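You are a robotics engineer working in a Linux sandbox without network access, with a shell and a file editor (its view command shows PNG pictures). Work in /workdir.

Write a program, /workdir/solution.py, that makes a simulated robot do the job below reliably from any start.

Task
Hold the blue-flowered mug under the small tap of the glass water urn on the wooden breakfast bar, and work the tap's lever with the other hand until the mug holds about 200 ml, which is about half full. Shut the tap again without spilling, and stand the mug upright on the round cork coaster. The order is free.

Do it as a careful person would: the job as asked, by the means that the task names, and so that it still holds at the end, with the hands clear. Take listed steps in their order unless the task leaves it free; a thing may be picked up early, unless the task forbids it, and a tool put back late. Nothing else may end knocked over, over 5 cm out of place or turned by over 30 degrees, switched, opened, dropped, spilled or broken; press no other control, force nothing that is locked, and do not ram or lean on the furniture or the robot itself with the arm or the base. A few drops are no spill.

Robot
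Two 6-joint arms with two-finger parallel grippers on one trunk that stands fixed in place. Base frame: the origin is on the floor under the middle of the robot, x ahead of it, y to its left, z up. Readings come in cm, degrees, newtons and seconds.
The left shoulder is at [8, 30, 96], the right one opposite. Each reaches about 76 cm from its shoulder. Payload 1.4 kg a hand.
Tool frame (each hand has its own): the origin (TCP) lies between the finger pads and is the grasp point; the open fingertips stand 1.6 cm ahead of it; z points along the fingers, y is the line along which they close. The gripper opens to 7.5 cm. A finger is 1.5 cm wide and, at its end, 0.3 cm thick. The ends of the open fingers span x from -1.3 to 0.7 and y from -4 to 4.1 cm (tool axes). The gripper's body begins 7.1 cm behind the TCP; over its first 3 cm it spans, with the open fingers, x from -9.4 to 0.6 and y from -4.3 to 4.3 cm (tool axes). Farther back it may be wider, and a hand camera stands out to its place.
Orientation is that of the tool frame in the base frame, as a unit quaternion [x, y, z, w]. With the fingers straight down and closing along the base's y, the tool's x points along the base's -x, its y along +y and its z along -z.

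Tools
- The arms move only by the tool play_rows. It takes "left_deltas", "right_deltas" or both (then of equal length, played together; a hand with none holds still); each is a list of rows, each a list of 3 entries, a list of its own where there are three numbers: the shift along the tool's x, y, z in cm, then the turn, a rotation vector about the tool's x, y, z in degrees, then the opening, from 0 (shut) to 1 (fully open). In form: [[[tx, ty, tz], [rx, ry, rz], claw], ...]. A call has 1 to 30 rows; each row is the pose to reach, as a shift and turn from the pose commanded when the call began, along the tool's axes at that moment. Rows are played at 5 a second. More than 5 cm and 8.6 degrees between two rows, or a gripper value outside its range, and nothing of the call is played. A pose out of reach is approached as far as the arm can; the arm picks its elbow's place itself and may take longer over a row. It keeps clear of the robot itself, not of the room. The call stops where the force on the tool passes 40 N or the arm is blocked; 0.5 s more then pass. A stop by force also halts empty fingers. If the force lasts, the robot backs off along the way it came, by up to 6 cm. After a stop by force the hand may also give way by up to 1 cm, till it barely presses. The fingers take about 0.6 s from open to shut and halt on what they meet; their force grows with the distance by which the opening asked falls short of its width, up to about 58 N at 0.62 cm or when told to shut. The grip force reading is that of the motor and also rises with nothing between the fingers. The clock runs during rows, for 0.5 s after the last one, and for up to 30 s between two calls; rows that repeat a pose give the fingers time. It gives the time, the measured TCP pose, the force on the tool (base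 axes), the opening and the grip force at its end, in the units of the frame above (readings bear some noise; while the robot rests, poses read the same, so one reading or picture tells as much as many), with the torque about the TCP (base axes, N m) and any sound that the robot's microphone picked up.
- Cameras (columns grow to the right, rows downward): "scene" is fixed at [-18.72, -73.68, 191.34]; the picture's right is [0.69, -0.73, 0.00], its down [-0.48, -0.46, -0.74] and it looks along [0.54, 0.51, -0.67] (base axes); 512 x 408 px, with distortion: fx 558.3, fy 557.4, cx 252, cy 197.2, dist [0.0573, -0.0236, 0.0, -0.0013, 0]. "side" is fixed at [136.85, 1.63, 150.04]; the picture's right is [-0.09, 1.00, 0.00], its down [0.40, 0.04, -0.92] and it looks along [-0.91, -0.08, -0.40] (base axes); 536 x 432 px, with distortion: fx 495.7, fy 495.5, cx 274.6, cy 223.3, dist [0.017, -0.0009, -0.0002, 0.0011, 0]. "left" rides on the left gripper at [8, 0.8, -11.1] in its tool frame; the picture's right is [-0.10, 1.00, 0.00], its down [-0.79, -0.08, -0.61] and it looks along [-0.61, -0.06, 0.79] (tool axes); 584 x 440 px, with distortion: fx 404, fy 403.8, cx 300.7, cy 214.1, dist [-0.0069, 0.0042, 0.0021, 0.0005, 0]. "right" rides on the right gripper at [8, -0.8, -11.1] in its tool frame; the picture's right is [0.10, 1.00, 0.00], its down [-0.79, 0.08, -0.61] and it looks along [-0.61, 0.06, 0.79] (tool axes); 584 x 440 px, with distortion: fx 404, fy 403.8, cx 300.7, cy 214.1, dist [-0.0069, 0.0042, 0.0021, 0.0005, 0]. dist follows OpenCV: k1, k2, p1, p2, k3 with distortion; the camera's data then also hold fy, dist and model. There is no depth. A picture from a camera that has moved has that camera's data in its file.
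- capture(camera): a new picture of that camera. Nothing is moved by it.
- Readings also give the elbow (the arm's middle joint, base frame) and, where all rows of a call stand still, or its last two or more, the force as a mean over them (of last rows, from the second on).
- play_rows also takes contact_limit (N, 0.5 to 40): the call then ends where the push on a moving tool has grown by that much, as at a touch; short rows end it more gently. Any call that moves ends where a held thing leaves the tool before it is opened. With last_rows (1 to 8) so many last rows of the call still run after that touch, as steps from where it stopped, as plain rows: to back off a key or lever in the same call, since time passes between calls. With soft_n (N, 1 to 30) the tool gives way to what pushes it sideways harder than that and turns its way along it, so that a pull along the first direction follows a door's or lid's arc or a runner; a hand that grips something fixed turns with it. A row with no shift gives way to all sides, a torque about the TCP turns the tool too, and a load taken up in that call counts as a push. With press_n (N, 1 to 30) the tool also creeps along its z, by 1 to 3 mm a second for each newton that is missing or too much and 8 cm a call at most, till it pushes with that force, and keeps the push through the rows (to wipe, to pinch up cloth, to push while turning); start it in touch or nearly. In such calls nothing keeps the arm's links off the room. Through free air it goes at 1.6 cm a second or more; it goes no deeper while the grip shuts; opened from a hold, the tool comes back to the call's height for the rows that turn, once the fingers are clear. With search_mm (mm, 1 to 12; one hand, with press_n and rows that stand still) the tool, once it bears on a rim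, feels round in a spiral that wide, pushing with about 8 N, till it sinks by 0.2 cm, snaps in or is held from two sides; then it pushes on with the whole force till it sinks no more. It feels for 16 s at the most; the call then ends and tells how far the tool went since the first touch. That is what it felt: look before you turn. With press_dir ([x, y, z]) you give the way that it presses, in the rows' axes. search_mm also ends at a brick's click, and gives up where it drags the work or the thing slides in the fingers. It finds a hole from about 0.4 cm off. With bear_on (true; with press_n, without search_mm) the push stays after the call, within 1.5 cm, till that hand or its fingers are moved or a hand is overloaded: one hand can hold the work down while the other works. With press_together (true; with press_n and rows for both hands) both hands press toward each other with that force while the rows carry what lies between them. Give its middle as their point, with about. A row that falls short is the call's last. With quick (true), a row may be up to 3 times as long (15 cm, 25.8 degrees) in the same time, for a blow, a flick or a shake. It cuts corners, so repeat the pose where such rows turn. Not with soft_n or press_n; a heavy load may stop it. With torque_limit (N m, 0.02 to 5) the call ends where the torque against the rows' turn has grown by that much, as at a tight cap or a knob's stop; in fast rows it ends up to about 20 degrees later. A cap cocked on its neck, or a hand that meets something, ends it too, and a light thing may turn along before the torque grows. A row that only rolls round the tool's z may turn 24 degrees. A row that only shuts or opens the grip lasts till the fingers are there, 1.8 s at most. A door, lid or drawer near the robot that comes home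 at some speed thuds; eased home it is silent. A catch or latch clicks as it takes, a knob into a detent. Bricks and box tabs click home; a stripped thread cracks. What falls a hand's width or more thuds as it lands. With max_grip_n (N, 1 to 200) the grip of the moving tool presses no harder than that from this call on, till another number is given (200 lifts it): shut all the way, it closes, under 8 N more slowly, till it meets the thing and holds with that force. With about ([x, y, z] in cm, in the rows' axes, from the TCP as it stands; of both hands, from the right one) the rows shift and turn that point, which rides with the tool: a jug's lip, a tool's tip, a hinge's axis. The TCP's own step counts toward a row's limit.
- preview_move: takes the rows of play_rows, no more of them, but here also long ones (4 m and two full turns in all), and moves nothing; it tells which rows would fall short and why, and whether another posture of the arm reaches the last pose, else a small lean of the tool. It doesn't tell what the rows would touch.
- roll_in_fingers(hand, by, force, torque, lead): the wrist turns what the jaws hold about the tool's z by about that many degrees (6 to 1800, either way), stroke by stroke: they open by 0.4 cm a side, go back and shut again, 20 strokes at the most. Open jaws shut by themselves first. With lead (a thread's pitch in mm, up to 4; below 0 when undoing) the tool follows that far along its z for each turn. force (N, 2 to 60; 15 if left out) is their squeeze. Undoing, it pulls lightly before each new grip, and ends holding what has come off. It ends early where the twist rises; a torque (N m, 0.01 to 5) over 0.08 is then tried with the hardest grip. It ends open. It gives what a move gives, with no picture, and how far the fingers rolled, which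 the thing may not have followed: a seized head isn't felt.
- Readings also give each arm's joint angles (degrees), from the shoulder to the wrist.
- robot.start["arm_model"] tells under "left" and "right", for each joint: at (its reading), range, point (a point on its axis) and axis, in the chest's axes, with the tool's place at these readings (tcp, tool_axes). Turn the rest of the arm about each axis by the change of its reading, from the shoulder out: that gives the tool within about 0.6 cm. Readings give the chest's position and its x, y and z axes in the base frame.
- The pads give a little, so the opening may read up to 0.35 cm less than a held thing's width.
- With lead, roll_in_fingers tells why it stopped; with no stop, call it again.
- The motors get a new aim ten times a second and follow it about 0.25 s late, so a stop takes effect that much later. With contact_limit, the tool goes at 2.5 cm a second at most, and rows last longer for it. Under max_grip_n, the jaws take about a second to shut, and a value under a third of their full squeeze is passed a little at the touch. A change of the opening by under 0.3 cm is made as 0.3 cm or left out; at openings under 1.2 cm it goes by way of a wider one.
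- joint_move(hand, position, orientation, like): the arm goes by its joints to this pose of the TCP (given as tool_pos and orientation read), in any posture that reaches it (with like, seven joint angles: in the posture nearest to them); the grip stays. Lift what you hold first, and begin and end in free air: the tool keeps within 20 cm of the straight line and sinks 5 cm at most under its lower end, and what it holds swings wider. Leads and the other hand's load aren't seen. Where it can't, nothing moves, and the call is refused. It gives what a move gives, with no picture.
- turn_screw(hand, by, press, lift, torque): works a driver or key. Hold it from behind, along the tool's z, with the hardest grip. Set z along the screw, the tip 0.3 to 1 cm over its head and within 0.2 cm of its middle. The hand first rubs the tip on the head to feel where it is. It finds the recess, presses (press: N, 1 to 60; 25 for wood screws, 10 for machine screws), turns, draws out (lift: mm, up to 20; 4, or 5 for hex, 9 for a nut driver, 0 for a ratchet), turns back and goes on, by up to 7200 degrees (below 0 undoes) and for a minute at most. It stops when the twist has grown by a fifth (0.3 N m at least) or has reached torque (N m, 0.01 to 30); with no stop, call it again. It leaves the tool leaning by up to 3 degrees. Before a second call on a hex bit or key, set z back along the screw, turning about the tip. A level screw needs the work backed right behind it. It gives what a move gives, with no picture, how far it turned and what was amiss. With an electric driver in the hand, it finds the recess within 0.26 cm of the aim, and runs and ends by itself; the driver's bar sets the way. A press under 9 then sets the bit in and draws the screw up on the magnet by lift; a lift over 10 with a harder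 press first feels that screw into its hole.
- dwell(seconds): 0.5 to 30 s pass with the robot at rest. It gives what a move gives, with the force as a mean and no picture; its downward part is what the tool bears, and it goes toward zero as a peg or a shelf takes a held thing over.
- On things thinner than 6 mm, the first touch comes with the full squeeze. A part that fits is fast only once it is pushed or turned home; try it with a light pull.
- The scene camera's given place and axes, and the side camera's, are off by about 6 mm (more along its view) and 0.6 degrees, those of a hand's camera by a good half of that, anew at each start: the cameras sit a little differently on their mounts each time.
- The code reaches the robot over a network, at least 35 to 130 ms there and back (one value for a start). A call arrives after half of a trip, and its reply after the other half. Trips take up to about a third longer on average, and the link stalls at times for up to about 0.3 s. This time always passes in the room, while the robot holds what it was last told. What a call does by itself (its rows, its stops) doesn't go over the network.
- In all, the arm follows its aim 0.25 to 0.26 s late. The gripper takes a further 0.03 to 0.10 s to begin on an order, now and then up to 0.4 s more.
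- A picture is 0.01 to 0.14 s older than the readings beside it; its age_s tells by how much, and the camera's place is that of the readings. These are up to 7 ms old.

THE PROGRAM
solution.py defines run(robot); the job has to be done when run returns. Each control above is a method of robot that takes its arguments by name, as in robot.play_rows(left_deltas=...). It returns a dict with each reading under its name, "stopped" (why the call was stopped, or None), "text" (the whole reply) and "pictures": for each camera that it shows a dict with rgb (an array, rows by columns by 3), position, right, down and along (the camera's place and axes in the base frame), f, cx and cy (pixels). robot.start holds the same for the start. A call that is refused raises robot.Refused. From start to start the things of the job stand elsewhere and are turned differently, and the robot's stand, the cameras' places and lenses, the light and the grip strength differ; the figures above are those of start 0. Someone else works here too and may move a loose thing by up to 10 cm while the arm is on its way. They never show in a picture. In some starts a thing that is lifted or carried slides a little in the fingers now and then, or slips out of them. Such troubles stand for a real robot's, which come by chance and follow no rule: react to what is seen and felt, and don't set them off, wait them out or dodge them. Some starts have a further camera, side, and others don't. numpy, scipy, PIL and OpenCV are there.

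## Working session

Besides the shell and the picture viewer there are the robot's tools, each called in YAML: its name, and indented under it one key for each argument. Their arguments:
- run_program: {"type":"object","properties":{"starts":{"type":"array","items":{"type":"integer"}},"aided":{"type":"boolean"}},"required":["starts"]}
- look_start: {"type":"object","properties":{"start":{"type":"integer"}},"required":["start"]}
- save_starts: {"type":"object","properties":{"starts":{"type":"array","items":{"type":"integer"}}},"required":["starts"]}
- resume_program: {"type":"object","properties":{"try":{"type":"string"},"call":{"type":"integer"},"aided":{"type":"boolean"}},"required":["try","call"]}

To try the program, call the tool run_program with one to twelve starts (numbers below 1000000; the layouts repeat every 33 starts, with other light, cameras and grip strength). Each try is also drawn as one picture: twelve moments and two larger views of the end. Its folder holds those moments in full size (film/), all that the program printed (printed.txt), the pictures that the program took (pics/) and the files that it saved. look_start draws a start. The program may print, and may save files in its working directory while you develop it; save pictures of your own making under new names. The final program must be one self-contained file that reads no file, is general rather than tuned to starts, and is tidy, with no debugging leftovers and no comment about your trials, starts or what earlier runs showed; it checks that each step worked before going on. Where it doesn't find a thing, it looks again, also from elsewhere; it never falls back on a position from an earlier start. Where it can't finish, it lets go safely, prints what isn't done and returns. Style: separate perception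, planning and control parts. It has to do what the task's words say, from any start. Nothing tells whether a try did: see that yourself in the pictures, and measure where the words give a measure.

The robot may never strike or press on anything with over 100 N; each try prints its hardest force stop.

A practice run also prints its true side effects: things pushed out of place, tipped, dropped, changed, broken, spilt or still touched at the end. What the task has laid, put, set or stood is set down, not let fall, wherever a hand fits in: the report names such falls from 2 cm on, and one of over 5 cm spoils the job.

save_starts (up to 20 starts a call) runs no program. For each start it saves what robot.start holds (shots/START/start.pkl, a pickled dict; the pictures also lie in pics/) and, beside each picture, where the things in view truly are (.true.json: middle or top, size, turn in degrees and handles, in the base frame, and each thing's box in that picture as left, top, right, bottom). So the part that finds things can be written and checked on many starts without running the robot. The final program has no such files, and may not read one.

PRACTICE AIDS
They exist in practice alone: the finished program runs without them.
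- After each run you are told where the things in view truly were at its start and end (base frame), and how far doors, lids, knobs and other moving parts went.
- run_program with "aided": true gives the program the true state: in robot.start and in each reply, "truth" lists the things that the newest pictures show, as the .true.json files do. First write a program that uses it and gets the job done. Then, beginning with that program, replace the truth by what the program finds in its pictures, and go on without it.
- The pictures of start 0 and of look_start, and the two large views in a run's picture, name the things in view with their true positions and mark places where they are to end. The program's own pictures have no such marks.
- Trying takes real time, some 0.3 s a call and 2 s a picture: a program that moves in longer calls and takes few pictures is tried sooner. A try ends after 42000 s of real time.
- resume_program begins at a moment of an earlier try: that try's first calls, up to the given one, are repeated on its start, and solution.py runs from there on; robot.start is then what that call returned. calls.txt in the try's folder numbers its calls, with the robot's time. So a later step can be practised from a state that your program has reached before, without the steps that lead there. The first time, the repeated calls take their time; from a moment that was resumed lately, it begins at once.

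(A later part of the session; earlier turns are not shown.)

```bash
cd /workdir; wc -l src/*.py; cat src/10_geometry.py src/20_views.py src/25_rig.py
```

```text
  220 src/10_geometry.py
  197 src/20_views.py
  123 src/25_rig.py
  105 src/30_bar.py
  154 src/35_mug.py
   92 src/40_urn.py
  271 src/50_planning.py
  251 src/60_control.py
  175 src/65_mug_control.py
  136 src/67_tap_control.py
   43 src/70_job.py
 1767 total
"""Fill the mug at the urn's tap and stand it on the coaster.

Parts: geometry, perception, planning, control, and the job itself.
Lengths are in cm, angles in degrees, volumes in ml, all in the base frame.
"""
import itertools
from contextlib import suppress
from dataclasses import dataclass, replace
from functools import partial

import cv2
import numpy as np
from scipy import ndimage, sparse
from scipy.optimize import least_squares
from scipy.sparse.csgraph import dijkstra
from scipy.spatial.distance import cdist
from scipy.spatial.transform import Rotation

SIDES = ("left", "right")
UP = np.array([0.0, 0.0, 1.0])


class Trouble(Exception):
    """A step of the job did not work."""


class NoWay(Trouble):
    """No move to some place could be planned."""


# =====================================================================
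# Geometry
# =====================================================================

def unit(v):
    return v / np.linalg.norm(v, axis=-1, keepdims=True)


def wrap(angle):
    return (angle + 180.0) % 360.0 - 180.0


def bearing(v):
    return float(np.degrees(np.arctan2(v[1], v[0])))


def level(angle):
    """Level unit vector(s) with the given bearing."""
    a = np.radians(angle)
    return np.stack([np.cos(a), np.sin(a), np.zeros_like(a)], -1)


def turn(axis, angle):
    """Rotation matrix (or matrices) about the axis numbered 0, 1 or 2."""
    a = np.radians(angle)
    i, j = (axis + 1) % 3, (axis + 2) % 3
    r = np.zeros(np.shape(a) + (3, 3))
    r[..., axis, axis] = 1.0
    r[..., i, i] = r[..., j, j] = np.cos(a)
    r[..., j, i] = np.sin(a)
    r[..., i, j] = -np.sin(a)
    return r


def frame(origin=(0.0, 0.0, 0.0), axes=np.eye(3)):
    """A pose (or poses) as a 4 x 4 matrix."""
    t = np.zeros(np.broadcast_shapes(np.shape(origin)[:-1], np.shape(axes)[:-2]) + (4, 4))
    t[..., :3, :3], t[..., :3, 3], t[..., 3, 3] = axes, origin, 1.0
    return t


def nudge(six):
    """The pose given by a rotation vector and a shift."""
    return frame(six[3:], Rotation.from_rotvec(six[:3], degrees=True).as_matrix())


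def inverse(t):
    return frame(-t[:3, :3].T @ t[:3, 3], t[:3, :3].T)


def carry(t, points):
    return np.asarray(points, float) @ t[:3, :3].T + t[:3, 3]


def shifted(t, by):
    return frame(t[..., :3, 3] + by, t[..., :3, :3])


def drawn_back(t, cm):
    return t @ frame((0, 0, -cm))


def grid(xs, ys):
    """A level sheet of points."""
    return np.stack(np.meshgrid(xs, ys, [0.0], indexing="ij"), -1)[:, :, 0]


def rotvec(r):
    return Rotation.from_matrix(r).as_rotvec(degrees=True)


def apart(a, b):
    """Distance and angle between two poses."""
    cosine = (np.trace(a[:3, :3].T @ b[:3, :3]) - 1) / 2
    return np.linalg.norm(a[:3, 3] - b[:3, 3]), np.degrees(np.arccos(np.clip(cosine, -1, 1)))


def between(a, b, cm, degrees):
    """Evenly spaced poses after a, up to b."""
    far, angle = apart(a, b)
    n = int(np.ceil(max(far / cm, angle / degrees, 1e-6)))
    swing = rotvec(a[:3, :3].T @ b[:3, :3])
    return [frame(a[:3, 3] + (b - a)[:3, 3] * s, a[:3, :3] @ Rotation.from_rotvec(swing * s, degrees=True).as_matrix())
            for s in np.arange(1, n + 1) / n]


def smoothed(corners, cm, degrees, width):
    """Poses along a way through the corners, which are rounded over some rows; it begins and ends gently."""
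    poses = [corners[0]] * width + [pose for a, b in zip(corners, corners[1:]) for pose in between(a, b, cm, degrees)]
    poses = ndimage.uniform_filter1d(np.array(poses + [corners[-1]] * (width // 2)), width, 0, mode="nearest")[width // 2 + 1:]
    return list(frame(poses[:, :3, 3], Rotation.from_matrix(poses[:, :3, :3]).as_matrix()))


def hand_axes(heading, pitch, roll=0.0):
    """Tool axes; pitch 0 is fingers down and 90 is level along the heading."""
    return turn(2, heading) @ turn(1, 180.0 - pitch) @ turn(2, roll)


class Arm:
    """Kinematics of one arm: yaw, shoulder, elbow, wrist pitch, wrist swing and roll."""

    STIFFNESS = np.array([140.0, 140.0, 140.0, 17.5, 17.5, 17.5])  # N cm per degree

    def __init__(self, start, side):
        model = start["arm_model"][side]
        chest = np.array(start["chest position"])
        point, axis = np.array(model["point"]) + chest, np.array(model["axis"])
        along = np.linalg.lstsq(np.c_[axis[6], -axis[5]], point[5] - point[6], rcond=None)[0][0]
        wrist = point[6] + along * axis[6]
        self.base = np.r_[point[0, :2], point[1, 2]]
        self.jut = np.linalg.norm(point[1] - self.base)
        self.links = np.linalg.norm(np.diff([point[1], point[3], point[4], wrist], axis=0), axis=1)
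        self.tool = np.array(model["tool_axes"]) @ (model["tcp"] + chest - wrist)
        first = self.joints(frame(model["tcp"] + chest, np.array(model["tool_axes"]).T))
        ranges, at = np.array(model["range"])[[0, 1, 3, 4, 5, 6]], np.array(model["at"])[[0, 1, 3, 4, 5, 6]]
        self.limits = ranges + (first - at)[:, None]
        for k in (0, 4, 5):
            self.limits[k] = np.array([-1, 1]) * np.abs(ranges[k] - (90 if k == 4 else 0)).min()
        self.offsets = np.zeros(6)  # true minus read joint angles
        self.bend = np.zeros(6)  # what a load adds to them

    def joints(self, pose):
        """Joint angles for a pose; out of reach, the elbow's angle turns negative."""
        r = pose[..., :3, :3]
        wrist = pose[..., :3, 3] - r @ self.tool - self.base
        yaw = np.degrees(np.arctan2(wrist[..., 1], wrist[..., 0]))
        r = turn(2, -yaw) @ r
        pitch = np.arctan2(r[..., 0, 2], r[..., 2, 2]) % (2 * np.pi)
        swing = np.arcsin(np.clip(r[..., 1, 2], -1, 1))
        roll = np.arctan2(r[..., 1, 0], r[..., 1, 1])
        a, b, c = self.links
        out = np.hypot(wrist[..., 0], wrist[..., 1]) - self.jut - c * np.sin(pitch)
        high = wrist[..., 2] - c * np.cos(pitch)
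        cosine = (out ** 2 + high ** 2 - a * a - b * b) / (2 * a * b)
        elbow, short = np.arccos(np.clip(cosine, -1, 1)), np.sqrt(2 * np.maximum(cosine - 1, 0))
        shoulder = np.arctan2(out, high) - np.arctan2(b * np.sin(elbow), a + b * np.cos(elbow))
        return np.stack([yaw, *np.degrees([shoulder, elbow - short, pitch - shoulder - elbow, swing, roll])], -1)

    def skeleton(self, q):
        """Shoulder, elbow, end of the forearm and middle of the wrist."""
        out = level(q[..., 0])
        points = [self.base + self.jut * out]
        for length, slope in zip(self.links, np.moveaxis(np.radians(np.cumsum(q[..., 1:4], -1)), -1, 0)):
            points.append(points[-1] + length * (np.sin(slope)[..., None] * out + np.cos(slope)[..., None] * UP))
        return np.stack(points, -2)

    def pose(self, q):
        r = turn(2, q[..., 0]) @ turn(1, q[..., 1:4].sum(-1)) @ turn(0, -q[..., 4]) @ turn(2, q[..., 5])
        return frame(self.skeleton(q)[..., -1, :] + r @ self.tool, r)

    def balls(self, q, gap):
        """Centres and radii of balls that cover the fingers (the first six), the hand and the forearm."""
        hand = [(x, s * (gap / 2 + y), z, r) for x, y, z, r in ((0, 0, 0.7, 0.9), (-1, 0.2, -1.5, 1.6), (-2.2, 0.8, -4.6, 2.7))
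                for s in (-1, 1)]
        hand += [(x, s * max(2.2, gap / 2), -8.0, 2.9) for x in (-2.2, -6.6) for s in (-1, 1)]
        hand = np.array(hand + [(8.6, 0, -11.9, 2.0), (4, 0, -12, 1.5), (-4.4, 0, -12, 3.6), (-4.4, 0, -16.6, 4.0)])
        pose, bones = self.pose(q), self.skeleton(q)
        elbow, end, wrist = (bones[..., k:k + 1, :] for k in (1, 2, 3))
        motor = wrist + 7.0 * np.cross(unit(wrist - end), level(q[..., :1] + 90))
        forearm = elbow + (end - elbow) * np.linspace(0, 1, 6)[:, None]
        centres = hand[:, :3] @ np.swapaxes(pose[..., :3, :3], -1, -2) + pose[..., None, :3, 3]
        return np.concatenate([centres, motor, forearm], -2), np.r_[hand[:, 3], 4.2, 6.0, np.full(5, 4.3)]

    def true(self, read):
        """The tool's true pose for one that is read."""
        q = self.joints(read)
        return self.pose(q + self.offsets + self.bend) @ inverse(self.pose(q)) @ read

    def as_read(self, q):
        """The pose to command for true joint angles, kept within the arm's reach."""
        low = np.maximum(self.limits[:, 0] + 0.5, (-180, -180, 4, -180, -180, -180))
        return self.pose(np.clip(q - self.offsets - self.bend, low, self.limits[:, 1] - 0.5))

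    def friction(self, q):
        """Degrees by which each joint trails its command."""
        stretch = np.hypot(*(self.skeleton(q)[-1] - self.base)[:2])
        return np.array([0.35, 0.017 * stretch, 0.55, 0.4, 0.4, 0.3])

    def sag(self, pose, weight, centre):
        """Joint angles to add to a command so that the arm bears a weight that acts at a point of the tool frame."""
        heights = (self.pose(self.joints(pose) + 0.01 * np.eye(7, 6, -1)) @ np.r_[centre, 1.0])[:, 2]
        return weight * (heights[1:] - heights[0]) / np.radians(0.01) / self.STIFFNESS

    def slack(self, q):
        """Degrees left to the nearest joint limit; a stretched elbow and a wrist right over the shoulder count as limits."""
        q = q - self.offsets
        room = np.minimum(q - self.limits[:, 0], self.limits[:, 1] - q).min(-1)
        out = np.linalg.norm((self.skeleton(q)[..., -1, :] - self.base)[..., :2], axis=-1)
        spare = np.sign(q[..., 2]) * self.links[:2].sum() * (1 - np.cos(np.radians(q[..., 2]) / 2))
        return np.min([room, 4 * spare, 2 * (out - 7.0)], 0)


# =====================================================================
# Perception: pictures and outlines
# =====================================================================

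def read_pose(reading, side):
    return frame(reading[f"{side}_tool_pos"], Rotation.from_quat(reading[f"{side}_orientation"]).as_matrix())


def sample(image, pixels):
    """Interpolated values of an image at an array of pixels."""
    return ndimage.map_coordinates(image, [pixels[..., 1], pixels[..., 0]], order=1, mode="nearest")


def ramp(values, zero, one):
    return np.clip((values - zero) / (one - zero), 0, 1)


def gripper_hulls(gap):
    """Corners of convex parts that cover the fingers and the gripper's body, in the tool frame."""
    finger = np.array([(0.7, 0, 1.6), (-0.7, 0, 1.6), (0.7, 0.2, 1.6), (-2.6, 0, -1.0), (0.8, 0, -7.0),
                       (-6.3, 0, -7.0), (0.8, 2.6, -7.0), (0.8, 2.4, -5.6)]) + (0, gap / 2, 0)
    body = np.array(list(itertools.product((-9.4, 0.6), (-4.6, 4.6), (-6.9, -9.0))))
    return [finger, finger * (1, -1, 1), body]


class View:
    """A picture with the pose of the camera that took it."""

    def __init__(self, name, picture):
        self.name = name
        self.tool = self.gap = None
        self.rgb = np.ascontiguousarray(picture["rgb"])
        axes = Rotation.from_matrix(np.c_[picture["right"], picture["down"], picture["along"]]).as_matrix()
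        self.given = self.pose = frame(picture["position"], axes)
        self.lens = np.array([[picture["f"], 0, picture["cx"]], [0, picture.get("fy", picture["f"]), picture["cy"]], [0, 0, 1]])
        self.dist = np.array(picture.get("dist", np.zeros(5)), float)
        self.range = np.zeros(self.rgb.shape[:2], np.float32)
        self.range[2:-2, 2:-2] = np.inf
        logs = np.log(cv2.GaussianBlur(self.rgb.astype(np.float32), (0, 0), 0.7) + 20)
        self.light, self.blue = logs.mean(2), logs[..., 2]
        self.cool = logs[..., 2] - logs[..., 0]
        self.green = 2 * logs[..., 1] - logs[..., 0] - logs[..., 2]
        navy = ramp(ndimage.gaussian_filter(self.cool + 2 * self.green, 1.0), 0.25, 0.5) * ramp(self.light, 4.8, 4.5)
        self.china = ramp(self.cool, -0.42, -0.07) * (1 - navy)
        self.flowers = ramp(self.cool, 0.2, 0.4) * (1 - navy)

    @property
    def eye(self):
        return self.pose[:3, 3]

    def project(self, points):
        """Pixels of points; those behind the camera fall far outside the picture."""
        v = (np.asarray(points, float) - self.eye) @ self.pose[:3, :3]
        depth = np.maximum(v[..., 2], 1e-3)
        x, y = np.clip(v[..., 0] / depth, -1.5, 1.5), np.clip(v[..., 1] / depth, -1.5, 1.5)
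        k1, k2, p1, p2, k3 = self.dist
        r2 = np.minimum(x * x + y * y, 1.5)
        gain = 1 + r2 * (k1 + r2 * (k2 + r2 * k3))
        u = x * gain + 2 * p1 * x * y + p2 * (r2 + 2 * x * x)
        w = y * gain + p1 * (r2 + 2 * y * y) + 2 * p2 * x * y
        return np.stack([self.lens[0, 0] * u + self.lens[0, 2], self.lens[1, 1] * w + self.lens[1, 2]], -1)

    def sights(self, pixels):
        """Unit rays through pixels, in the camera's axes."""
        flat = cv2.undistortPoints(np.asarray(pixels, float).reshape(-1, 1, 2), self.lens, self.dist)[:, 0]
        return unit(np.c_[flat, np.ones(len(flat))])

    def locate(self, points):
        """Pixels of points, and which of them lie in the picture and are not hidden."""
        pixels = self.project(points)
        u, w = (np.clip(np.rint(pixels[..., k]), 0, self.range.shape[1 - k] - 1).astype(int) for k in (0, 1))
        return pixels, self.range[w, u] > np.linalg.norm(points - self.eye, axis=-1)

    def values(self, channel, points):
        """A channel's values at points, with 0 where they are not shown, and which are shown."""
        pixels, shown = self.locate(points)
        return sample(getattr(self, channel), pixels) * shown, shown

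    def shadow(self, corners, margin=1):
        """The pixels that a convex body covers."""
        mask = np.zeros(self.range.shape, np.uint8)
        hull = cv2.convexHull(np.rint(self.project(corners)).astype(np.int32))
        cv2.fillConvexPoly(mask, hull, 1)
        return cv2.polylines(mask, [hull], True, 1, margin) > 0

    def cover(self, corners, beyond, margin=3):
        """Notes that a convex body hides what lies beyond some distance."""
        if ((corners - self.eye) @ self.pose[:3, 2]).min() > 0.5:
            self.range[self.shadow(corners, margin) & (self.range > beyond)] = beyond

    def cover_balls(self, centres, radii):
        for centre, radius in zip(centres, radii):
            axes = np.linalg.svd((centre - self.eye)[None])[2][[1, 2, 0]]
            self.cover(centre + radius * level(np.arange(0, 360, 30)) @ axes, np.linalg.norm(centre - self.eye))


@dataclass
class Edges:
    """Points on an outline, its direction there, the way out of the thing, and which points can be seen."""
    points: np.ndarray
    along: np.ndarray
    out: np.ndarray
    seen: np.ndarray

    @staticmethod
    def join(parts):
        return Edges(*(np.concatenate([getattr(p, name) for p in parts]) for name in ("points", "along", "out", "seen")))

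    @staticmethod
    def line(a, b, out, count, seen=True):
        a, b = np.asarray(a, float), np.asarray(b, float)
        points = a + (b - a) * ((np.arange(count) + 0.5) / count)[:, None]
        return Edges(points, np.tile(unit(b - a), (count, 1)), np.tile(out, (count, 1)), np.full(count, seen))

    @staticmethod
    def ring(radius, height, bearings):
        out = level(bearings)
        return Edges(radius * out + height * UP, level(bearings + 90), out, np.ones(len(out), bool))

    @staticmethod
    def rod(a, b, radius, eye, count):
        """Both flanks of a round rod, as seen from the eye."""
        a, b = np.asarray(a, float), np.asarray(b, float)
        across = unit(np.cross(b - a, eye - a))
        return Edges.join([Edges.line(a + radius * out, b + radius * out, out, count) for out in (across, -across)])

    def moved(self, pose):
        return Edges(carry(pose, self.points), self.along @ pose[:3, :3].T, self.out @ pose[:3, :3].T, self.seen)


def edge_profiles(view, edges, contrast, steps):
    """The outline's pixels, its outward normals, and the edge strength at steps of half a pixel along those."""
    pixels = view.project(edges.points)
    along = view.project(edges.points + 0.02 * edges.along) - pixels
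    normals = unit(np.c_[along[:, 1], -along[:, 0]] + 1e-9)
    normals *= np.where(((view.project(edges.points + 0.02 * edges.out) - pixels) * normals).sum(1) < 0, -1, 1)[:, None]
    spots = pixels[:, None] + np.arange(steps[0] - 1, steps[-1] + 1.25, 0.5)[:, None] * normals[:, None]
    sideways = normals[:, None, ::-1] * (1, -1)

    def drop(channel):
        image = getattr(view, channel)
        profile = (sample(image, spots - sideways) + sample(image, spots + sideways)) / 2
        return profile[:, :-4] - profile[:, 4:]

    return pixels, normals, np.clip(contrast(drop), 0, 4)


def fit_outline(views, outline, contrast, spread, searched=(), reaches=(0.7, 0.5, 0.3, 0.2, 0.15), masked=True):
    """Adjusts parameters from zero till outline(parameters, view) lies on edges in the pictures.

    contrast(drop) rates an edge from drop(channel), a channel's fall on the way out; 1 is a clear edge.
    The searched parameters are first tried over twice their spread. The reaches are search widths in cm.
    Returns the parameters, the share of the visible outline that lies on an edge, and how many of its points are visible.
    """
    spread = np.asarray(spread, float)

    def measure(x, reach):
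        for view in views:
            edges = outline(x, view)
            seen = edges.seen & (view.locate(edges.points)[1] | (not masked))
            if seen.sum() >= 4:
                per_cm = view.lens[0, 0] / np.linalg.norm(edges.points[seen].mean(0) - view.eye)
                wide = int(np.clip(np.ceil(reach * per_cm), 3, 120))
                steps = np.arange(-wide, wide + 0.25, 0.5)
                pixels, normals, strength = edge_profiles(view, edges, contrast, steps)
                moves = [view.project(outline(x + 1e-3 * d, view).points) - pixels for d in np.diag(spread)]
                yield 1e3 * np.stack([(m * normals).sum(1) for m in moves], 1)[seen], steps, strength[seen], per_cm

    x = np.zeros(len(spread))
    if searched:
        trials = np.array(list(itertools.product(*(np.arange(-2, 2.1, 0.2) if k in searched else [0] for k in range(len(x))))))
        votes = -1.5 * (trials ** 2).sum(1)
        for slopes, steps, strength, per_cm in measure(x, 4.0):
            strength = ndimage.maximum_filter1d(np.minimum(strength, 1), 2 * int(0.25 * per_cm) + 3, 1)
            index = np.clip(np.rint(2 * (slopes @ trials.T - steps[0])), 0, len(steps) - 1).astype(int)
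            votes += np.take_along_axis(strength, index, 1).sum(0)
        x = trials[votes.argmax()] * spread
    share, count = 0.0, 0
    for reach in reaches:
        rows = []
        for slopes, steps, strength, per_cm in measure(x, reach):
            best = (np.sqrt(strength) * np.exp(-0.5 * (steps / steps[-1]) ** 2)).argmax(1)
            near = strength ** 2 * (np.abs(steps - steps[best, None]) <= 1.5) + 1e-9
            rows.append((slopes, (near * steps).sum(1) / near.sum(1), np.minimum(strength[np.arange(len(best)), best], 1),
                         np.full(len(best), max(0.25 * steps[-1], 0.06 * per_cm, 1.0))))
        if not rows:
            return x, 0.0, 0
        slopes, gaps, weights, scales = map(np.concatenate, zip(*rows))
        step = np.zeros(len(x))
        for widen in (3, 2, 1, 1, 1):
            w = weights / (1 + ((gaps - slopes @ step) / (scales * widen)) ** 2) ** 2 / (2 * scales) ** 2
            step = np.linalg.solve((slopes.T * w) @ slopes + np.eye(len(x)), slopes.T @ (w * gaps) - x / spread)
        x = x + step * spread
        share, count = float(np.mean(weights * (np.abs(gaps - slopes @ step) < 1.5 * scales))), len(gaps)
    return x, share, count


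# =====================================================================
# Perception: self-calibration
# =====================================================================

FINGER_BACK = np.array([(0.65, 0.0, 1.52), (0.65, 0.18, 1.52), (0.8, 0.36, 0.0), (0.8, 0.72, -1.7), (0.8, 1.56, -3.6)])
FINGER_EDGE = np.array([(-0.6, 0.0, 1.52), (-1.3, 0.0, 0.8), (-2.57, 0.0, -1.0), (-4.1, 0.0, -3.5)])


def finger_outline(gap):
    """The fingers' outline as the hand's own camera sees it, in the tool frame."""
    parts = [Edges.line(a, b, (0, 1, 0.5), 8) for a, b in zip(FINGER_BACK[1:], FINGER_BACK[2:])]
    parts += [Edges.line(a, b, (0, -1, 0), 8, seen=gap > 6) for a, b in zip(FINGER_EDGE, FINGER_EDGE[1:])]
    parts.append(Edges.line(FINGER_BACK[0], FINGER_BACK[1], (0, 0, 1), 3))
    finger = Edges.join(parts).moved(frame((0, gap / 2, 0)))
    return Edges.join([finger, finger.moved(np.diag([1.0, -1.0, 1.0, 1.0]))])


def matched_sights(views):
    """Rays to the same spots in pairs of views, as (first view, second view, rays, rays)."""
    sift = cv2.SIFT_create(1800, contrastThreshold=0.015, enable_precise_upscale=True)
    found = []
    for view in views:
        mask = cv2.erode(np.isinf(view.range).astype(np.uint8), np.ones((15, 15), np.uint8))
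        spots, codes = sift.detectAndCompute(cv2.cvtColor(view.rgb, cv2.COLOR_RGB2GRAY), mask)
        found.append((view.sights([s.pt for s in spots]), np.sqrt(codes / codes.sum(1, keepdims=True)))
                     if len(spots) > 20 else None)
    pairs = []
    for a, b in itertools.combinations([k for k, f in enumerate(found) if f], 2):
        if np.linalg.norm(views[a].eye - views[b].eye) < 2:
            continue
        alike = found[a][1] @ found[b][1].T
        best = alike.argmax(1)
        gaps = np.sqrt(np.maximum(2 - 2 * np.partition(alike, -2, axis=1)[:, -2:], 0))
        keep = (gaps[:, 1] < 0.78 * gaps[:, 0]) & (alike.argmax(0)[best] == np.arange(len(best)))
        first, second = found[a][0][keep], found[b][0][best[keep]]
        if len(first) < 12:
            continue
        _, agree = cv2.findEssentialMat(first[:, :2] / first[:, 2:], second[:, :2] / second[:, 2:], np.eye(3),
                                        cv2.RANSAC, 0.999, 0.003)
        if agree is not None and agree.sum() >= 11:
            pick = np.flatnonzero(agree)
            pick = pick[np.linspace(0, len(pick) - 1, min(len(pick), 80)).astype(int)]
            pairs.append((a, b, first[pick], second[pick]))
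    return pairs


class Rig:
    """The arms' joint offsets and the cameras' mounting errors, found from the robot's own pictures."""

    JOINT_SPREAD = (0.8, 0.5, 0.6, 3.0, 3.0, 4.0)
    HAND_SPREAD = (0.25, 0.25, 0.25, 0.2, 0.2, 0.4)
    FIXED_SPREAD = (0.4, 0.4, 0.4, 0.4, 0.4, 0.7)

    def __init__(self, start):
        self.arms = {side: Arm(start, side) for side in SIDES}
        self.mounts = {name: np.zeros(6) for name in start["pictures"]}
        self.seats = {side: inverse(read_pose(start, side)) @ View(side, start["pictures"][side]).given for side in SIDES}

    def camera(self, side):
        """The pose of a hand's camera in its tool frame."""
        return self.seats[side] @ nudge(self.mounts[side])

    def view(self, name, picture, gap=None):
        view = View(name, picture)
        if name in SIDES:
            view.tool, view.gap = view.given @ inverse(self.seats[name]), gap
        self.place(view)
        if name in SIDES:
            for part in gripper_hulls(gap):
                view.cover(carry(self.arms[name].true(view.tool), part), 0.0, 12)
        return view

    def place(self, view):
        if view.tool is None:
            view.pose = view.given @ nudge(self.mounts[view.name])
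        else:
            view.pose = self.arms[view.name].true(view.tool) @ self.camera(view.name)
        return view

    def see_fingers(self, side, views):
        """How far a hand's camera is shifted on its mount, from where it sees the fingers."""
        def outline(shift, view):
            edges = finger_outline(7.5 if view.gap > 6 else 0.0)
            return edges.moved(view.pose @ inverse(self.seats[side] @ frame(shift)))

        shift, share, _ = fit_outline([v for v in views if v.name == side], outline, lambda drop: -drop("light") / 0.25,
                                      self.HAND_SPREAD[3:], reaches=(0.8, 0.6, 0.4, 0.2, 0.1), masked=False)
        return shift if share > 0.25 else None

    def calibrate(self, views, pairs):
        """Fits the errors; returns how many matched spots of each hand's camera agree with the fit."""
        names = list(self.mounts)
        spread = np.concatenate([self.JOINT_SPREAD] * 2 + [self.HAND_SPREAD if n in SIDES else self.FIXED_SPREAD for n in names])
        a, b = (np.concatenate([[p[k]] * len(p[2]) for p in pairs]) for k in (0, 1))
        first, second = (np.vstack([p[k] for p in pairs]) for k in (2, 3))
        shifts = {side: self.see_fingers(side, views) for side in SIDES}
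        tips = {side: carry(inverse(self.seats[side] @ frame(shift)), (0, 0, 0))
                for side, shift in shifts.items() if shift is not None}

        def misses(x):
            x = x.reshape(-1, 6)
            for side, offsets in zip(SIDES, x):
                self.arms[side].offsets = offsets
            self.mounts = dict(zip(names, x[2:]))
            poses = np.array([self.place(view).pose for view in views])
            ra, rb = np.einsum("nij,nj->ni", poses[a, :3, :3], first), np.einsum("nij,nj->ni", poses[b, :3, :3], second)
            line = unit(poses[b, :3, 3] - poses[a, :3, 3])
            ca, cb = np.cross(line, ra), np.cross(line, rb)
            return 400 * (ca * rb).sum(1) / np.sqrt((ca * ca + cb * cb).sum(1) + 1e-6)

        def cost(x, scale):
            e = misses(x) / scale
            seen = [(inverse(self.camera(side))[:3, 3] - tip) / 0.03 for side, tip in tips.items()]
            return np.concatenate([0.3 * np.sign(e) * np.sqrt(np.log1p(e * e)), x / spread, *seen])

        x = np.zeros(len(spread))
        for scale in (16, 5, 1.5):
            x = least_squares(cost, x, args=(scale,), x_scale=spread, max_nfev=12).x
        good = np.abs(misses(x)) < 2
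        of = np.array([view.name for view in views])
        return {side: int((good & (of[a] == side) & (of[b] == side)).sum()) for side in SIDES}
```

```bash
cd /workdir; cat src/50_planning.py
```

```text
# =====================================================================
# Planning: room, free moves and places to look from
# =====================================================================

OPENING = 4.4
RESTS = {side: frame((31.5, y, 110.0), hand_axes(0, 45)) for side, y in zip(SIDES, (41.0, -41.0))}


def other(side):
    return SIDES[1 - SIDES.index(side)]


def from_box(points, low, high):
    beyond = np.maximum(np.subtract(low, points), points - high)
    return np.linalg.norm(np.maximum(beyond, 0), axis=-1) + np.minimum(beyond.max(-1), 0)


def from_drum(points, radius, height):
    return from_box(np.stack([np.hypot(points[..., 0], points[..., 1]), points[..., 2]], -1), (-radius, 0), (radius, height))


def from_balls(centres, radii):
    """An obstacle made of balls."""
    return lambda points: (cdist(points.reshape(-1, 3), centres) - radii).min(1).reshape(points.shape[:-1])


@dataclass
class Scene:
    """Where things were last seen. The methods are obstacles: they tell how far points are from a thing."""
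    bar: Bar
    urn: np.ndarray
    coaster: np.ndarray
    mug: np.ndarray

    def from_furniture(self, points):
        slab = from_box(carry(inverse(self.bar.pose), points), (-200, -BAR_WIDTH / 2, -100), (0, BAR_WIDTH / 2, 0.3))
        return np.minimum(slab, from_drum(carry(inverse(self.urn), points) - URN_AXIS, STAND_RADIUS, GLASS_TOP))

    def from_tap(self, points):
        local = carry(inverse(self.urn), points)
        return np.minimum(from_box(local, (-3, -0.8, SPOUT[2]), (2.2, 0.8, LEVER_HEIGHT)),
                          from_box(local, (-1, -0.5, LEVER_HEIGHT - 0.5), (LEVER_LENGTH, 0.5, LEVER_HEIGHT + 0.5)))

    def from_mug(self, points):
        local = carry(inverse(self.mug), points)
        return np.minimum(from_drum(local, MUG_RIM, MUG_HEIGHT), from_box(local, (0, -0.6, 2.0), (8.2, 0.6, 9.5)))


def clearance(arm, q, obstacles, gap=OPENING):
    centres, radii = arm.balls(q, gap)
    return np.min([(obstacle(centres) - radii).min(-1) for obstacle in obstacles], 0)


def strain(slack, room):
    """0 for an arm at ease; it rises towards joint limits and obstacles, and is infinite too near them."""
    value = sum(np.maximum(0, lack) ** 2 for lack in ((14 - slack) / 6, (7 - slack) / 1.5, (3.5 - room) / 1.5))
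    return np.where((slack > 2) & (room > 0.5), value, np.inf)


def strain_at(arm, poses, obstacles, gap=OPENING):
    q = arm.joints(poses)
    slack, room = arm.slack(q), np.zeros(q.shape[:-1])
    if (slack > 2).any():
        room[slack > 2] = clearance(arm, q[slack > 2], obstacles, gap)
    return strain(slack, room)


def travel(a, b):
    return np.linalg.norm((a - b) * (1, 1, 0.7, 0.4, 0.4, 0.3), axis=-1)


def way_back(previous, node):
    """The nodes of a shortest path, from its source to the node."""
    nodes = [node]
    while previous[nodes[-1]] >= 0:
        nodes.append(previous[nodes[-1]])
    return nodes[::-1]


def plan_route(arm, start, goal, rest, obstacles, gap):
    """Joint angles at the corners of a way for the empty hand, drawing back or rising where it has to."""
    dodges = ((5, 0), (12, 0), (0, 6), (6, 6), (13, 8), (5, 16))
    poses = [start, goal, rest] + [shifted(drawn_back(end, back), up * UP) for end in (start, goal) for back, up in dodges]
    q = arm.joints(np.array(poses))
    a, b = np.triu_indices(len(q), 1)
    steps = q[a, None] + (q[b] - q[a])[:, None] * np.linspace(0, 1, 30)[:, None]
    room, slack = clearance(arm, steps, obstacles, gap), arm.slack(steps)
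    tightest = min(1.0, room[0, 0] - 0.3, room[0, -1] - 0.3)
    free = (room.min(1) > tightest) & (slack.min(1) > min(1.0, slack[0, 0] - 0.5, slack[0, -1] - 0.5))
    cost = 4 + travel(q[a], q[b]) * (1 + (np.maximum(0, 4 - room) ** 2).mean(1))
    graph = sparse.csr_matrix((cost[free], (a[free], b[free])), shape=(len(q), len(q)))
    far, previous = dijkstra(graph, directed=False, indices=0, return_predecessors=True)
    if np.isinf(far[1]):
        raise NoWay("there is no free way for the hand")
    return q[way_back(previous, 1)]


def plan_vantages(arm, camera, near, target, obstacles, screens, distance, elevation):
    """Tool poses from which the camera sees the target past the screens and the fingers, each from its own bearing, best first."""
    azimuths, rises, spans = np.meshgrid(np.arange(0, 360, 15.0), elevation + np.arange(-14, 8, 7.0),
                                         distance * np.array([0.9, 1.05, 1.25, 1.5]), indexing="ij")
    facing = turn(2, azimuths + 90) @ turn(0, -90 - rises)
    eyes = target - spans[..., None] * facing[..., 2]
    cameras = frame(eyes[..., None, :], facing[..., None, :, :] @ turn(2, np.arange(0, 360, 15.0)) @ turn(0, -13.0))
    poses = cameras @ inverse(camera)
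    sights = target + (eyes - target)[..., None, :] * np.linspace(0.1, 1, 19)[:, None]
    hidden = np.maximum(0, 3.5 - np.min([screen(sights).min(-1) for screen in screens], 0))
    cost = np.where(hidden < 3, hidden ** 2, np.inf) + ((rises - elevation) / 6) ** 2 + (4 * (spans / distance - 1)) ** 2
    cost = cost[..., None] + strain_at(arm, poses, obstacles) + travel(arm.joints(poses), near) / 25
    cost, poses = cost.reshape(len(cost), -1), poses.reshape(len(cost), -1, 4, 4)
    return [poses[k, cost[k].argmin()] for k in np.argsort(cost.min(1)) if np.isfinite(cost[k].min())]


# =====================================================================
# Planning: grips, the station at the tap, and the mug's way
# =====================================================================

LIFT = 1.6
FILL_SPOT = np.array([2.8, 0.0, LIFT])
YAWS = np.arange(0, 360, 15.0)
PINCH_HEIGHTS = {50: 7.6, 62: 8.8, 74: 9.65}  # by the hand's pitch: as deep as the finger fits into the mug
HOVER, STAND_OFF = 3.2, 9.0  # how far short of a grasp the hand stops to look


@dataclass(frozen=True)
class Grip:
    """A hold on the mug: by the handle (flank 0), or by the wall at the rim to the hand's left (1) or right (-1)."""
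    side: str
    pitch: float
    flank: int = 0
    heading: float = 180.0  # the hand's, counted from the handle's bearing

    def tool(self):
        """The tool's pose in the mug's frame."""
        if self.flank == 0:
            return frame((6.3, 0.0, 6.8), hand_axes(180, self.pitch))
        place = (1.0, 3.5 * self.flank, PINCH_HEIGHTS[self.pitch])
        return frame(axes=turn(2, self.heading)) @ frame(place, turn(0, -5.0 * self.flank) @ hand_axes(0, self.pitch))

    def short_of(self, grasp, cm):
        """A pose some way behind the grasp, with the fingertips clear of the rim."""
        rise = MUG_HEIGHT + 2.4 - PINCH_HEIGHTS[self.pitch] if self.flank else 0.25 * cm
        return shifted(grasp, rise * UP - cm * unit(grasp[..., :3, 2] * (1, 1, 0)))

    def fits(self):
        """Whether the handle is where this grip needs it."""
        return self.heading == 180 if self.flank == 0 else abs(wrap(self.heading + 100 * self.flank)) > 50

    def risk(self):
        return abs(self.pitch - 55) / 10 if self.flank == 0 else 1.5 + (self.pitch - 50) / 5


HANDLE_GRIPS = [Grip(side, pitch) for side in SIDES for pitch in (45, 55, 65)]
RIM_GRIPS = [Grip(side, pitch, flank, 0.0) for side in SIDES for pitch in PINCH_HEIGHTS for flank in (1, -1)]


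@dataclass
class Station:
    """How the one hand holds the mug under the tap and the other turns the lever."""
    grip: Grip
    yaw: float  # the handle's bearing in the urn's frame
    pitch: float
    angle: float

    def mug(self, urn):
        return urn @ frame(FILL_SPOT, turn(2, self.yaw))

    def lever(self, urn, angle):
        """The tool's pose on the lever when that stands open by the angle."""
        return urn @ frame(axes=turn(2, angle)) @ frame((3.3, 0.0, LEVER_HEIGHT + 0.25), hand_axes(180, self.pitch))


def plan_station(arms, scene):
    """The easiest station; the hand nearer the coaster is preferred for the mug."""
    best = (np.inf, None)
    yaws = np.arange(-120, 121, 5.0)
    for grip, pitch, angle in itertools.product(HANDLE_GRIPS, (60, 70, 80, 90), (35, 27, 20)):
        holder, worker = arms[grip.side], arms[other(grip.side)]
        station = Station(grip, yaws, pitch, angle)
        turning = station.lever(scene.urn, np.linspace(-3, angle, 5))
        turning = np.concatenate([turning, drawn_back(turning[:1], 5.0)])
        cost = strain_at(worker, turning, [scene.from_furniture], 3.0).max()
        if np.isfinite(cost):
            centres, radii = worker.balls(worker.joints(turning), 2.0)
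            swept = from_balls(centres.reshape(-1, 3), np.tile(radii, len(turning)))
            cost = cost + strain_at(holder, station.mug(scene.urn) @ grip.tool(), [scene.from_furniture, scene.from_tap, swept], 1.0)
            cost += grip.risk() + abs(pitch - 80) / 10 + (35 - angle) / 8
            cost += 5 * (np.linalg.norm(holder.base - scene.coaster) > np.linalg.norm(worker.base - scene.coaster))
            if cost.min() < best[0]:
                best = (cost.min(), replace(station, yaw=yaws[cost.argmin()]))
    if best[1] is None:
        raise Trouble("the hands cannot both reach the tap")
    note("   station", best)
    return best[1]


class Roadmap:
    """The ways in which the mug can be carried over the bar, set down and taken again by either hand.

    Its nodes are (grip, the hand's heading from the handle, place, the mug's yaw) for a held mug, then (place, yaw)
    for a standing one. Place 0 and yaw 0 are the mug's present ones, and place 1 is the goal.
    """

    def __init__(self, arms, scene, goal, full):
        self.scene = scene
        self.grips = HANDLE_GRIPS + RIM_GRIPS
        places = carry(scene.urn, grid(FILL_SPOT[0] + 3.5 * np.arange(-8, 6), 3.5 * np.arange(-10, 11))).reshape(-1, 3)
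        places = places[(scene.bar.inset(places) > 1.0) & (scene.from_furniture(places + 6 * UP) > MUG_RIM + 1)
                        & (np.linalg.norm(places - scene.coaster, axis=1) > COASTER_RADIUS + MUG_FOOT)]
        self.places = np.vstack([scene.mug[:3, 3], goal, places])
        self.places[:, 2] = scene.urn[2, 3]
        self.yaws = bearing(scene.mug[:3, 0]) + YAWS
        carrying, changing = np.moveaxis(np.array([self.costs(arms, grip, full) for grip in self.grips]), 1, 0)
        self.held = np.arange(carrying.size, dtype=np.int32).reshape(carrying.shape)
        self.standing = carrying.size + self.held[0, 0]
        spans = cdist(self.places, self.places)
        off_coaster = np.linalg.norm(self.places - scene.coaster, axis=1)
        reach = np.where(off_coaster < COASTER_RADIUS + MUG_FOOT, 12.0, 5.2)
        a, b = np.nonzero(np.triu(spans < np.maximum(reach, reach[:, None])))
        edges = [(self.held, np.broadcast_to(self.standing, self.held.shape), changing)]
        for step in (-1, 0, 1):
            length = np.hypot(spans[a, b], 2.5 * step)[:, None].astype(np.float32) + 0.01
            cost = length * (carrying[:, :, a] + np.roll(carrying, step, -1)[:, :, b]) / 2
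            edges.append((self.held[:, :, a], np.roll(self.held, step, -1)[:, :, b], cost))
        first, second, cost = (np.concatenate([edge[k][np.isfinite(edge[2])] for edge in edges]) for k in range(3))
        self.graph = sparse.csr_matrix((cost, (first, second)), shape=(self.standing.max() + 1,) * 2)

    def costs(self, arms, grip, full):
        """What a centimetre of carrying costs with the grip, and what taking or leaving the mug does."""
        scene, arm, idle = self.scene, arms[grip.side], arms[other(grip.side)]
        obstacles = [scene.from_furniture, scene.from_tap, from_balls(*idle.balls(idle.joints(RESTS[other(grip.side)]), OPENING))]
        grasps = frame(self.places[:, None], turn(2, self.yaws)) @ grip.tool()
        inset = scene.bar.inset(self.places)
        carrying = 1 + strain_at(arm, shifted(grasps, LIFT * UP), obstacles, 1.0) + np.maximum(0, 5 - inset)[:, None] ** 2 / 2
        if grip.flank:
            carrying += 3 * (scene.from_furniture(self.places + 9 * UP) < 7.5)[:, None]
        approach = grasps, grip.short_of(grasps, HOVER), grip.short_of(grasps, STAND_OFF)
        changing = np.max([strain_at(arm, poses, obstacles) for poses in approach], 0)
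        changing = 40 + 15 * (changing + grip.risk() + 10 * (full and grip.flank != 0))
        changing[2:] += 15 * np.maximum(0, 7 - inset[2:, None])
        changing[2:][(inset[2:] < 4.5) | (np.linalg.norm(self.places[2:] - scene.coaster, axis=1) < 9.5)] = np.inf
        carrying[0] = np.minimum(carrying[0], 20)
        costs = np.full((2, len(YAWS)) + carrying.shape, np.inf, np.float32)
        for k, heading in enumerate(YAWS):
            if replace(grip, heading=heading).fits():
                costs[:, k] = np.roll([carrying, changing], -k if grip.flank else 0, -1)
        return costs

    def nodes(self, grip):
        """The nodes of a mug held with the grip, by place and yaw."""
        kind = self.grips.index(replace(grip, heading=0.0) if grip.flank else grip)
        return self.held[kind, list(YAWS).index(grip.heading)]

    def first_leg(self, grip, goals):
        """From the present grip (None for a standing mug) towards the cheapest of the goal nodes.

        Returns the grip for the first leg, the mug's poses along it, and whether it ends at the goal.
        """
        source = self.standing[0, 0] if grip is None else self.nodes(grip)[0, 0]
        far, previous = dijkstra(self.graph, directed=False, indices=source, return_predecessors=True)
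        goals = np.ravel(goals)
        if np.isinf(far[goals].min()):
            raise NoWay("the hands have no way to bring the mug there")
        way = way_back(previous, goals[far[goals].argmin()])
        legs = [list(nodes) for held, nodes in itertools.groupby(way, lambda node: node < self.held.size) if held]
        kinds, headings, places, yaws = np.unravel_index(legs[0], self.held.shape)
        note("   legs", round(far[goals].min()), [(lambda k, h, p, y: (self.grips[k[0]].side[0], self.grips[k[0]].pitch, self.grips[k[0]].flank, int(YAWS[h[0]]), self.places[p[-1], :2].round().tolist(), round(wrap(self.yaws[y[-1]]))))(*np.unravel_index(leg, self.held.shape)) for leg in legs])
        poses = frame(self.places[places], turn(2, self.yaws[yaws]))
        return replace(self.grips[kinds[0]], heading=YAWS[headings[0]]), list(poses), len(legs) == 1
```

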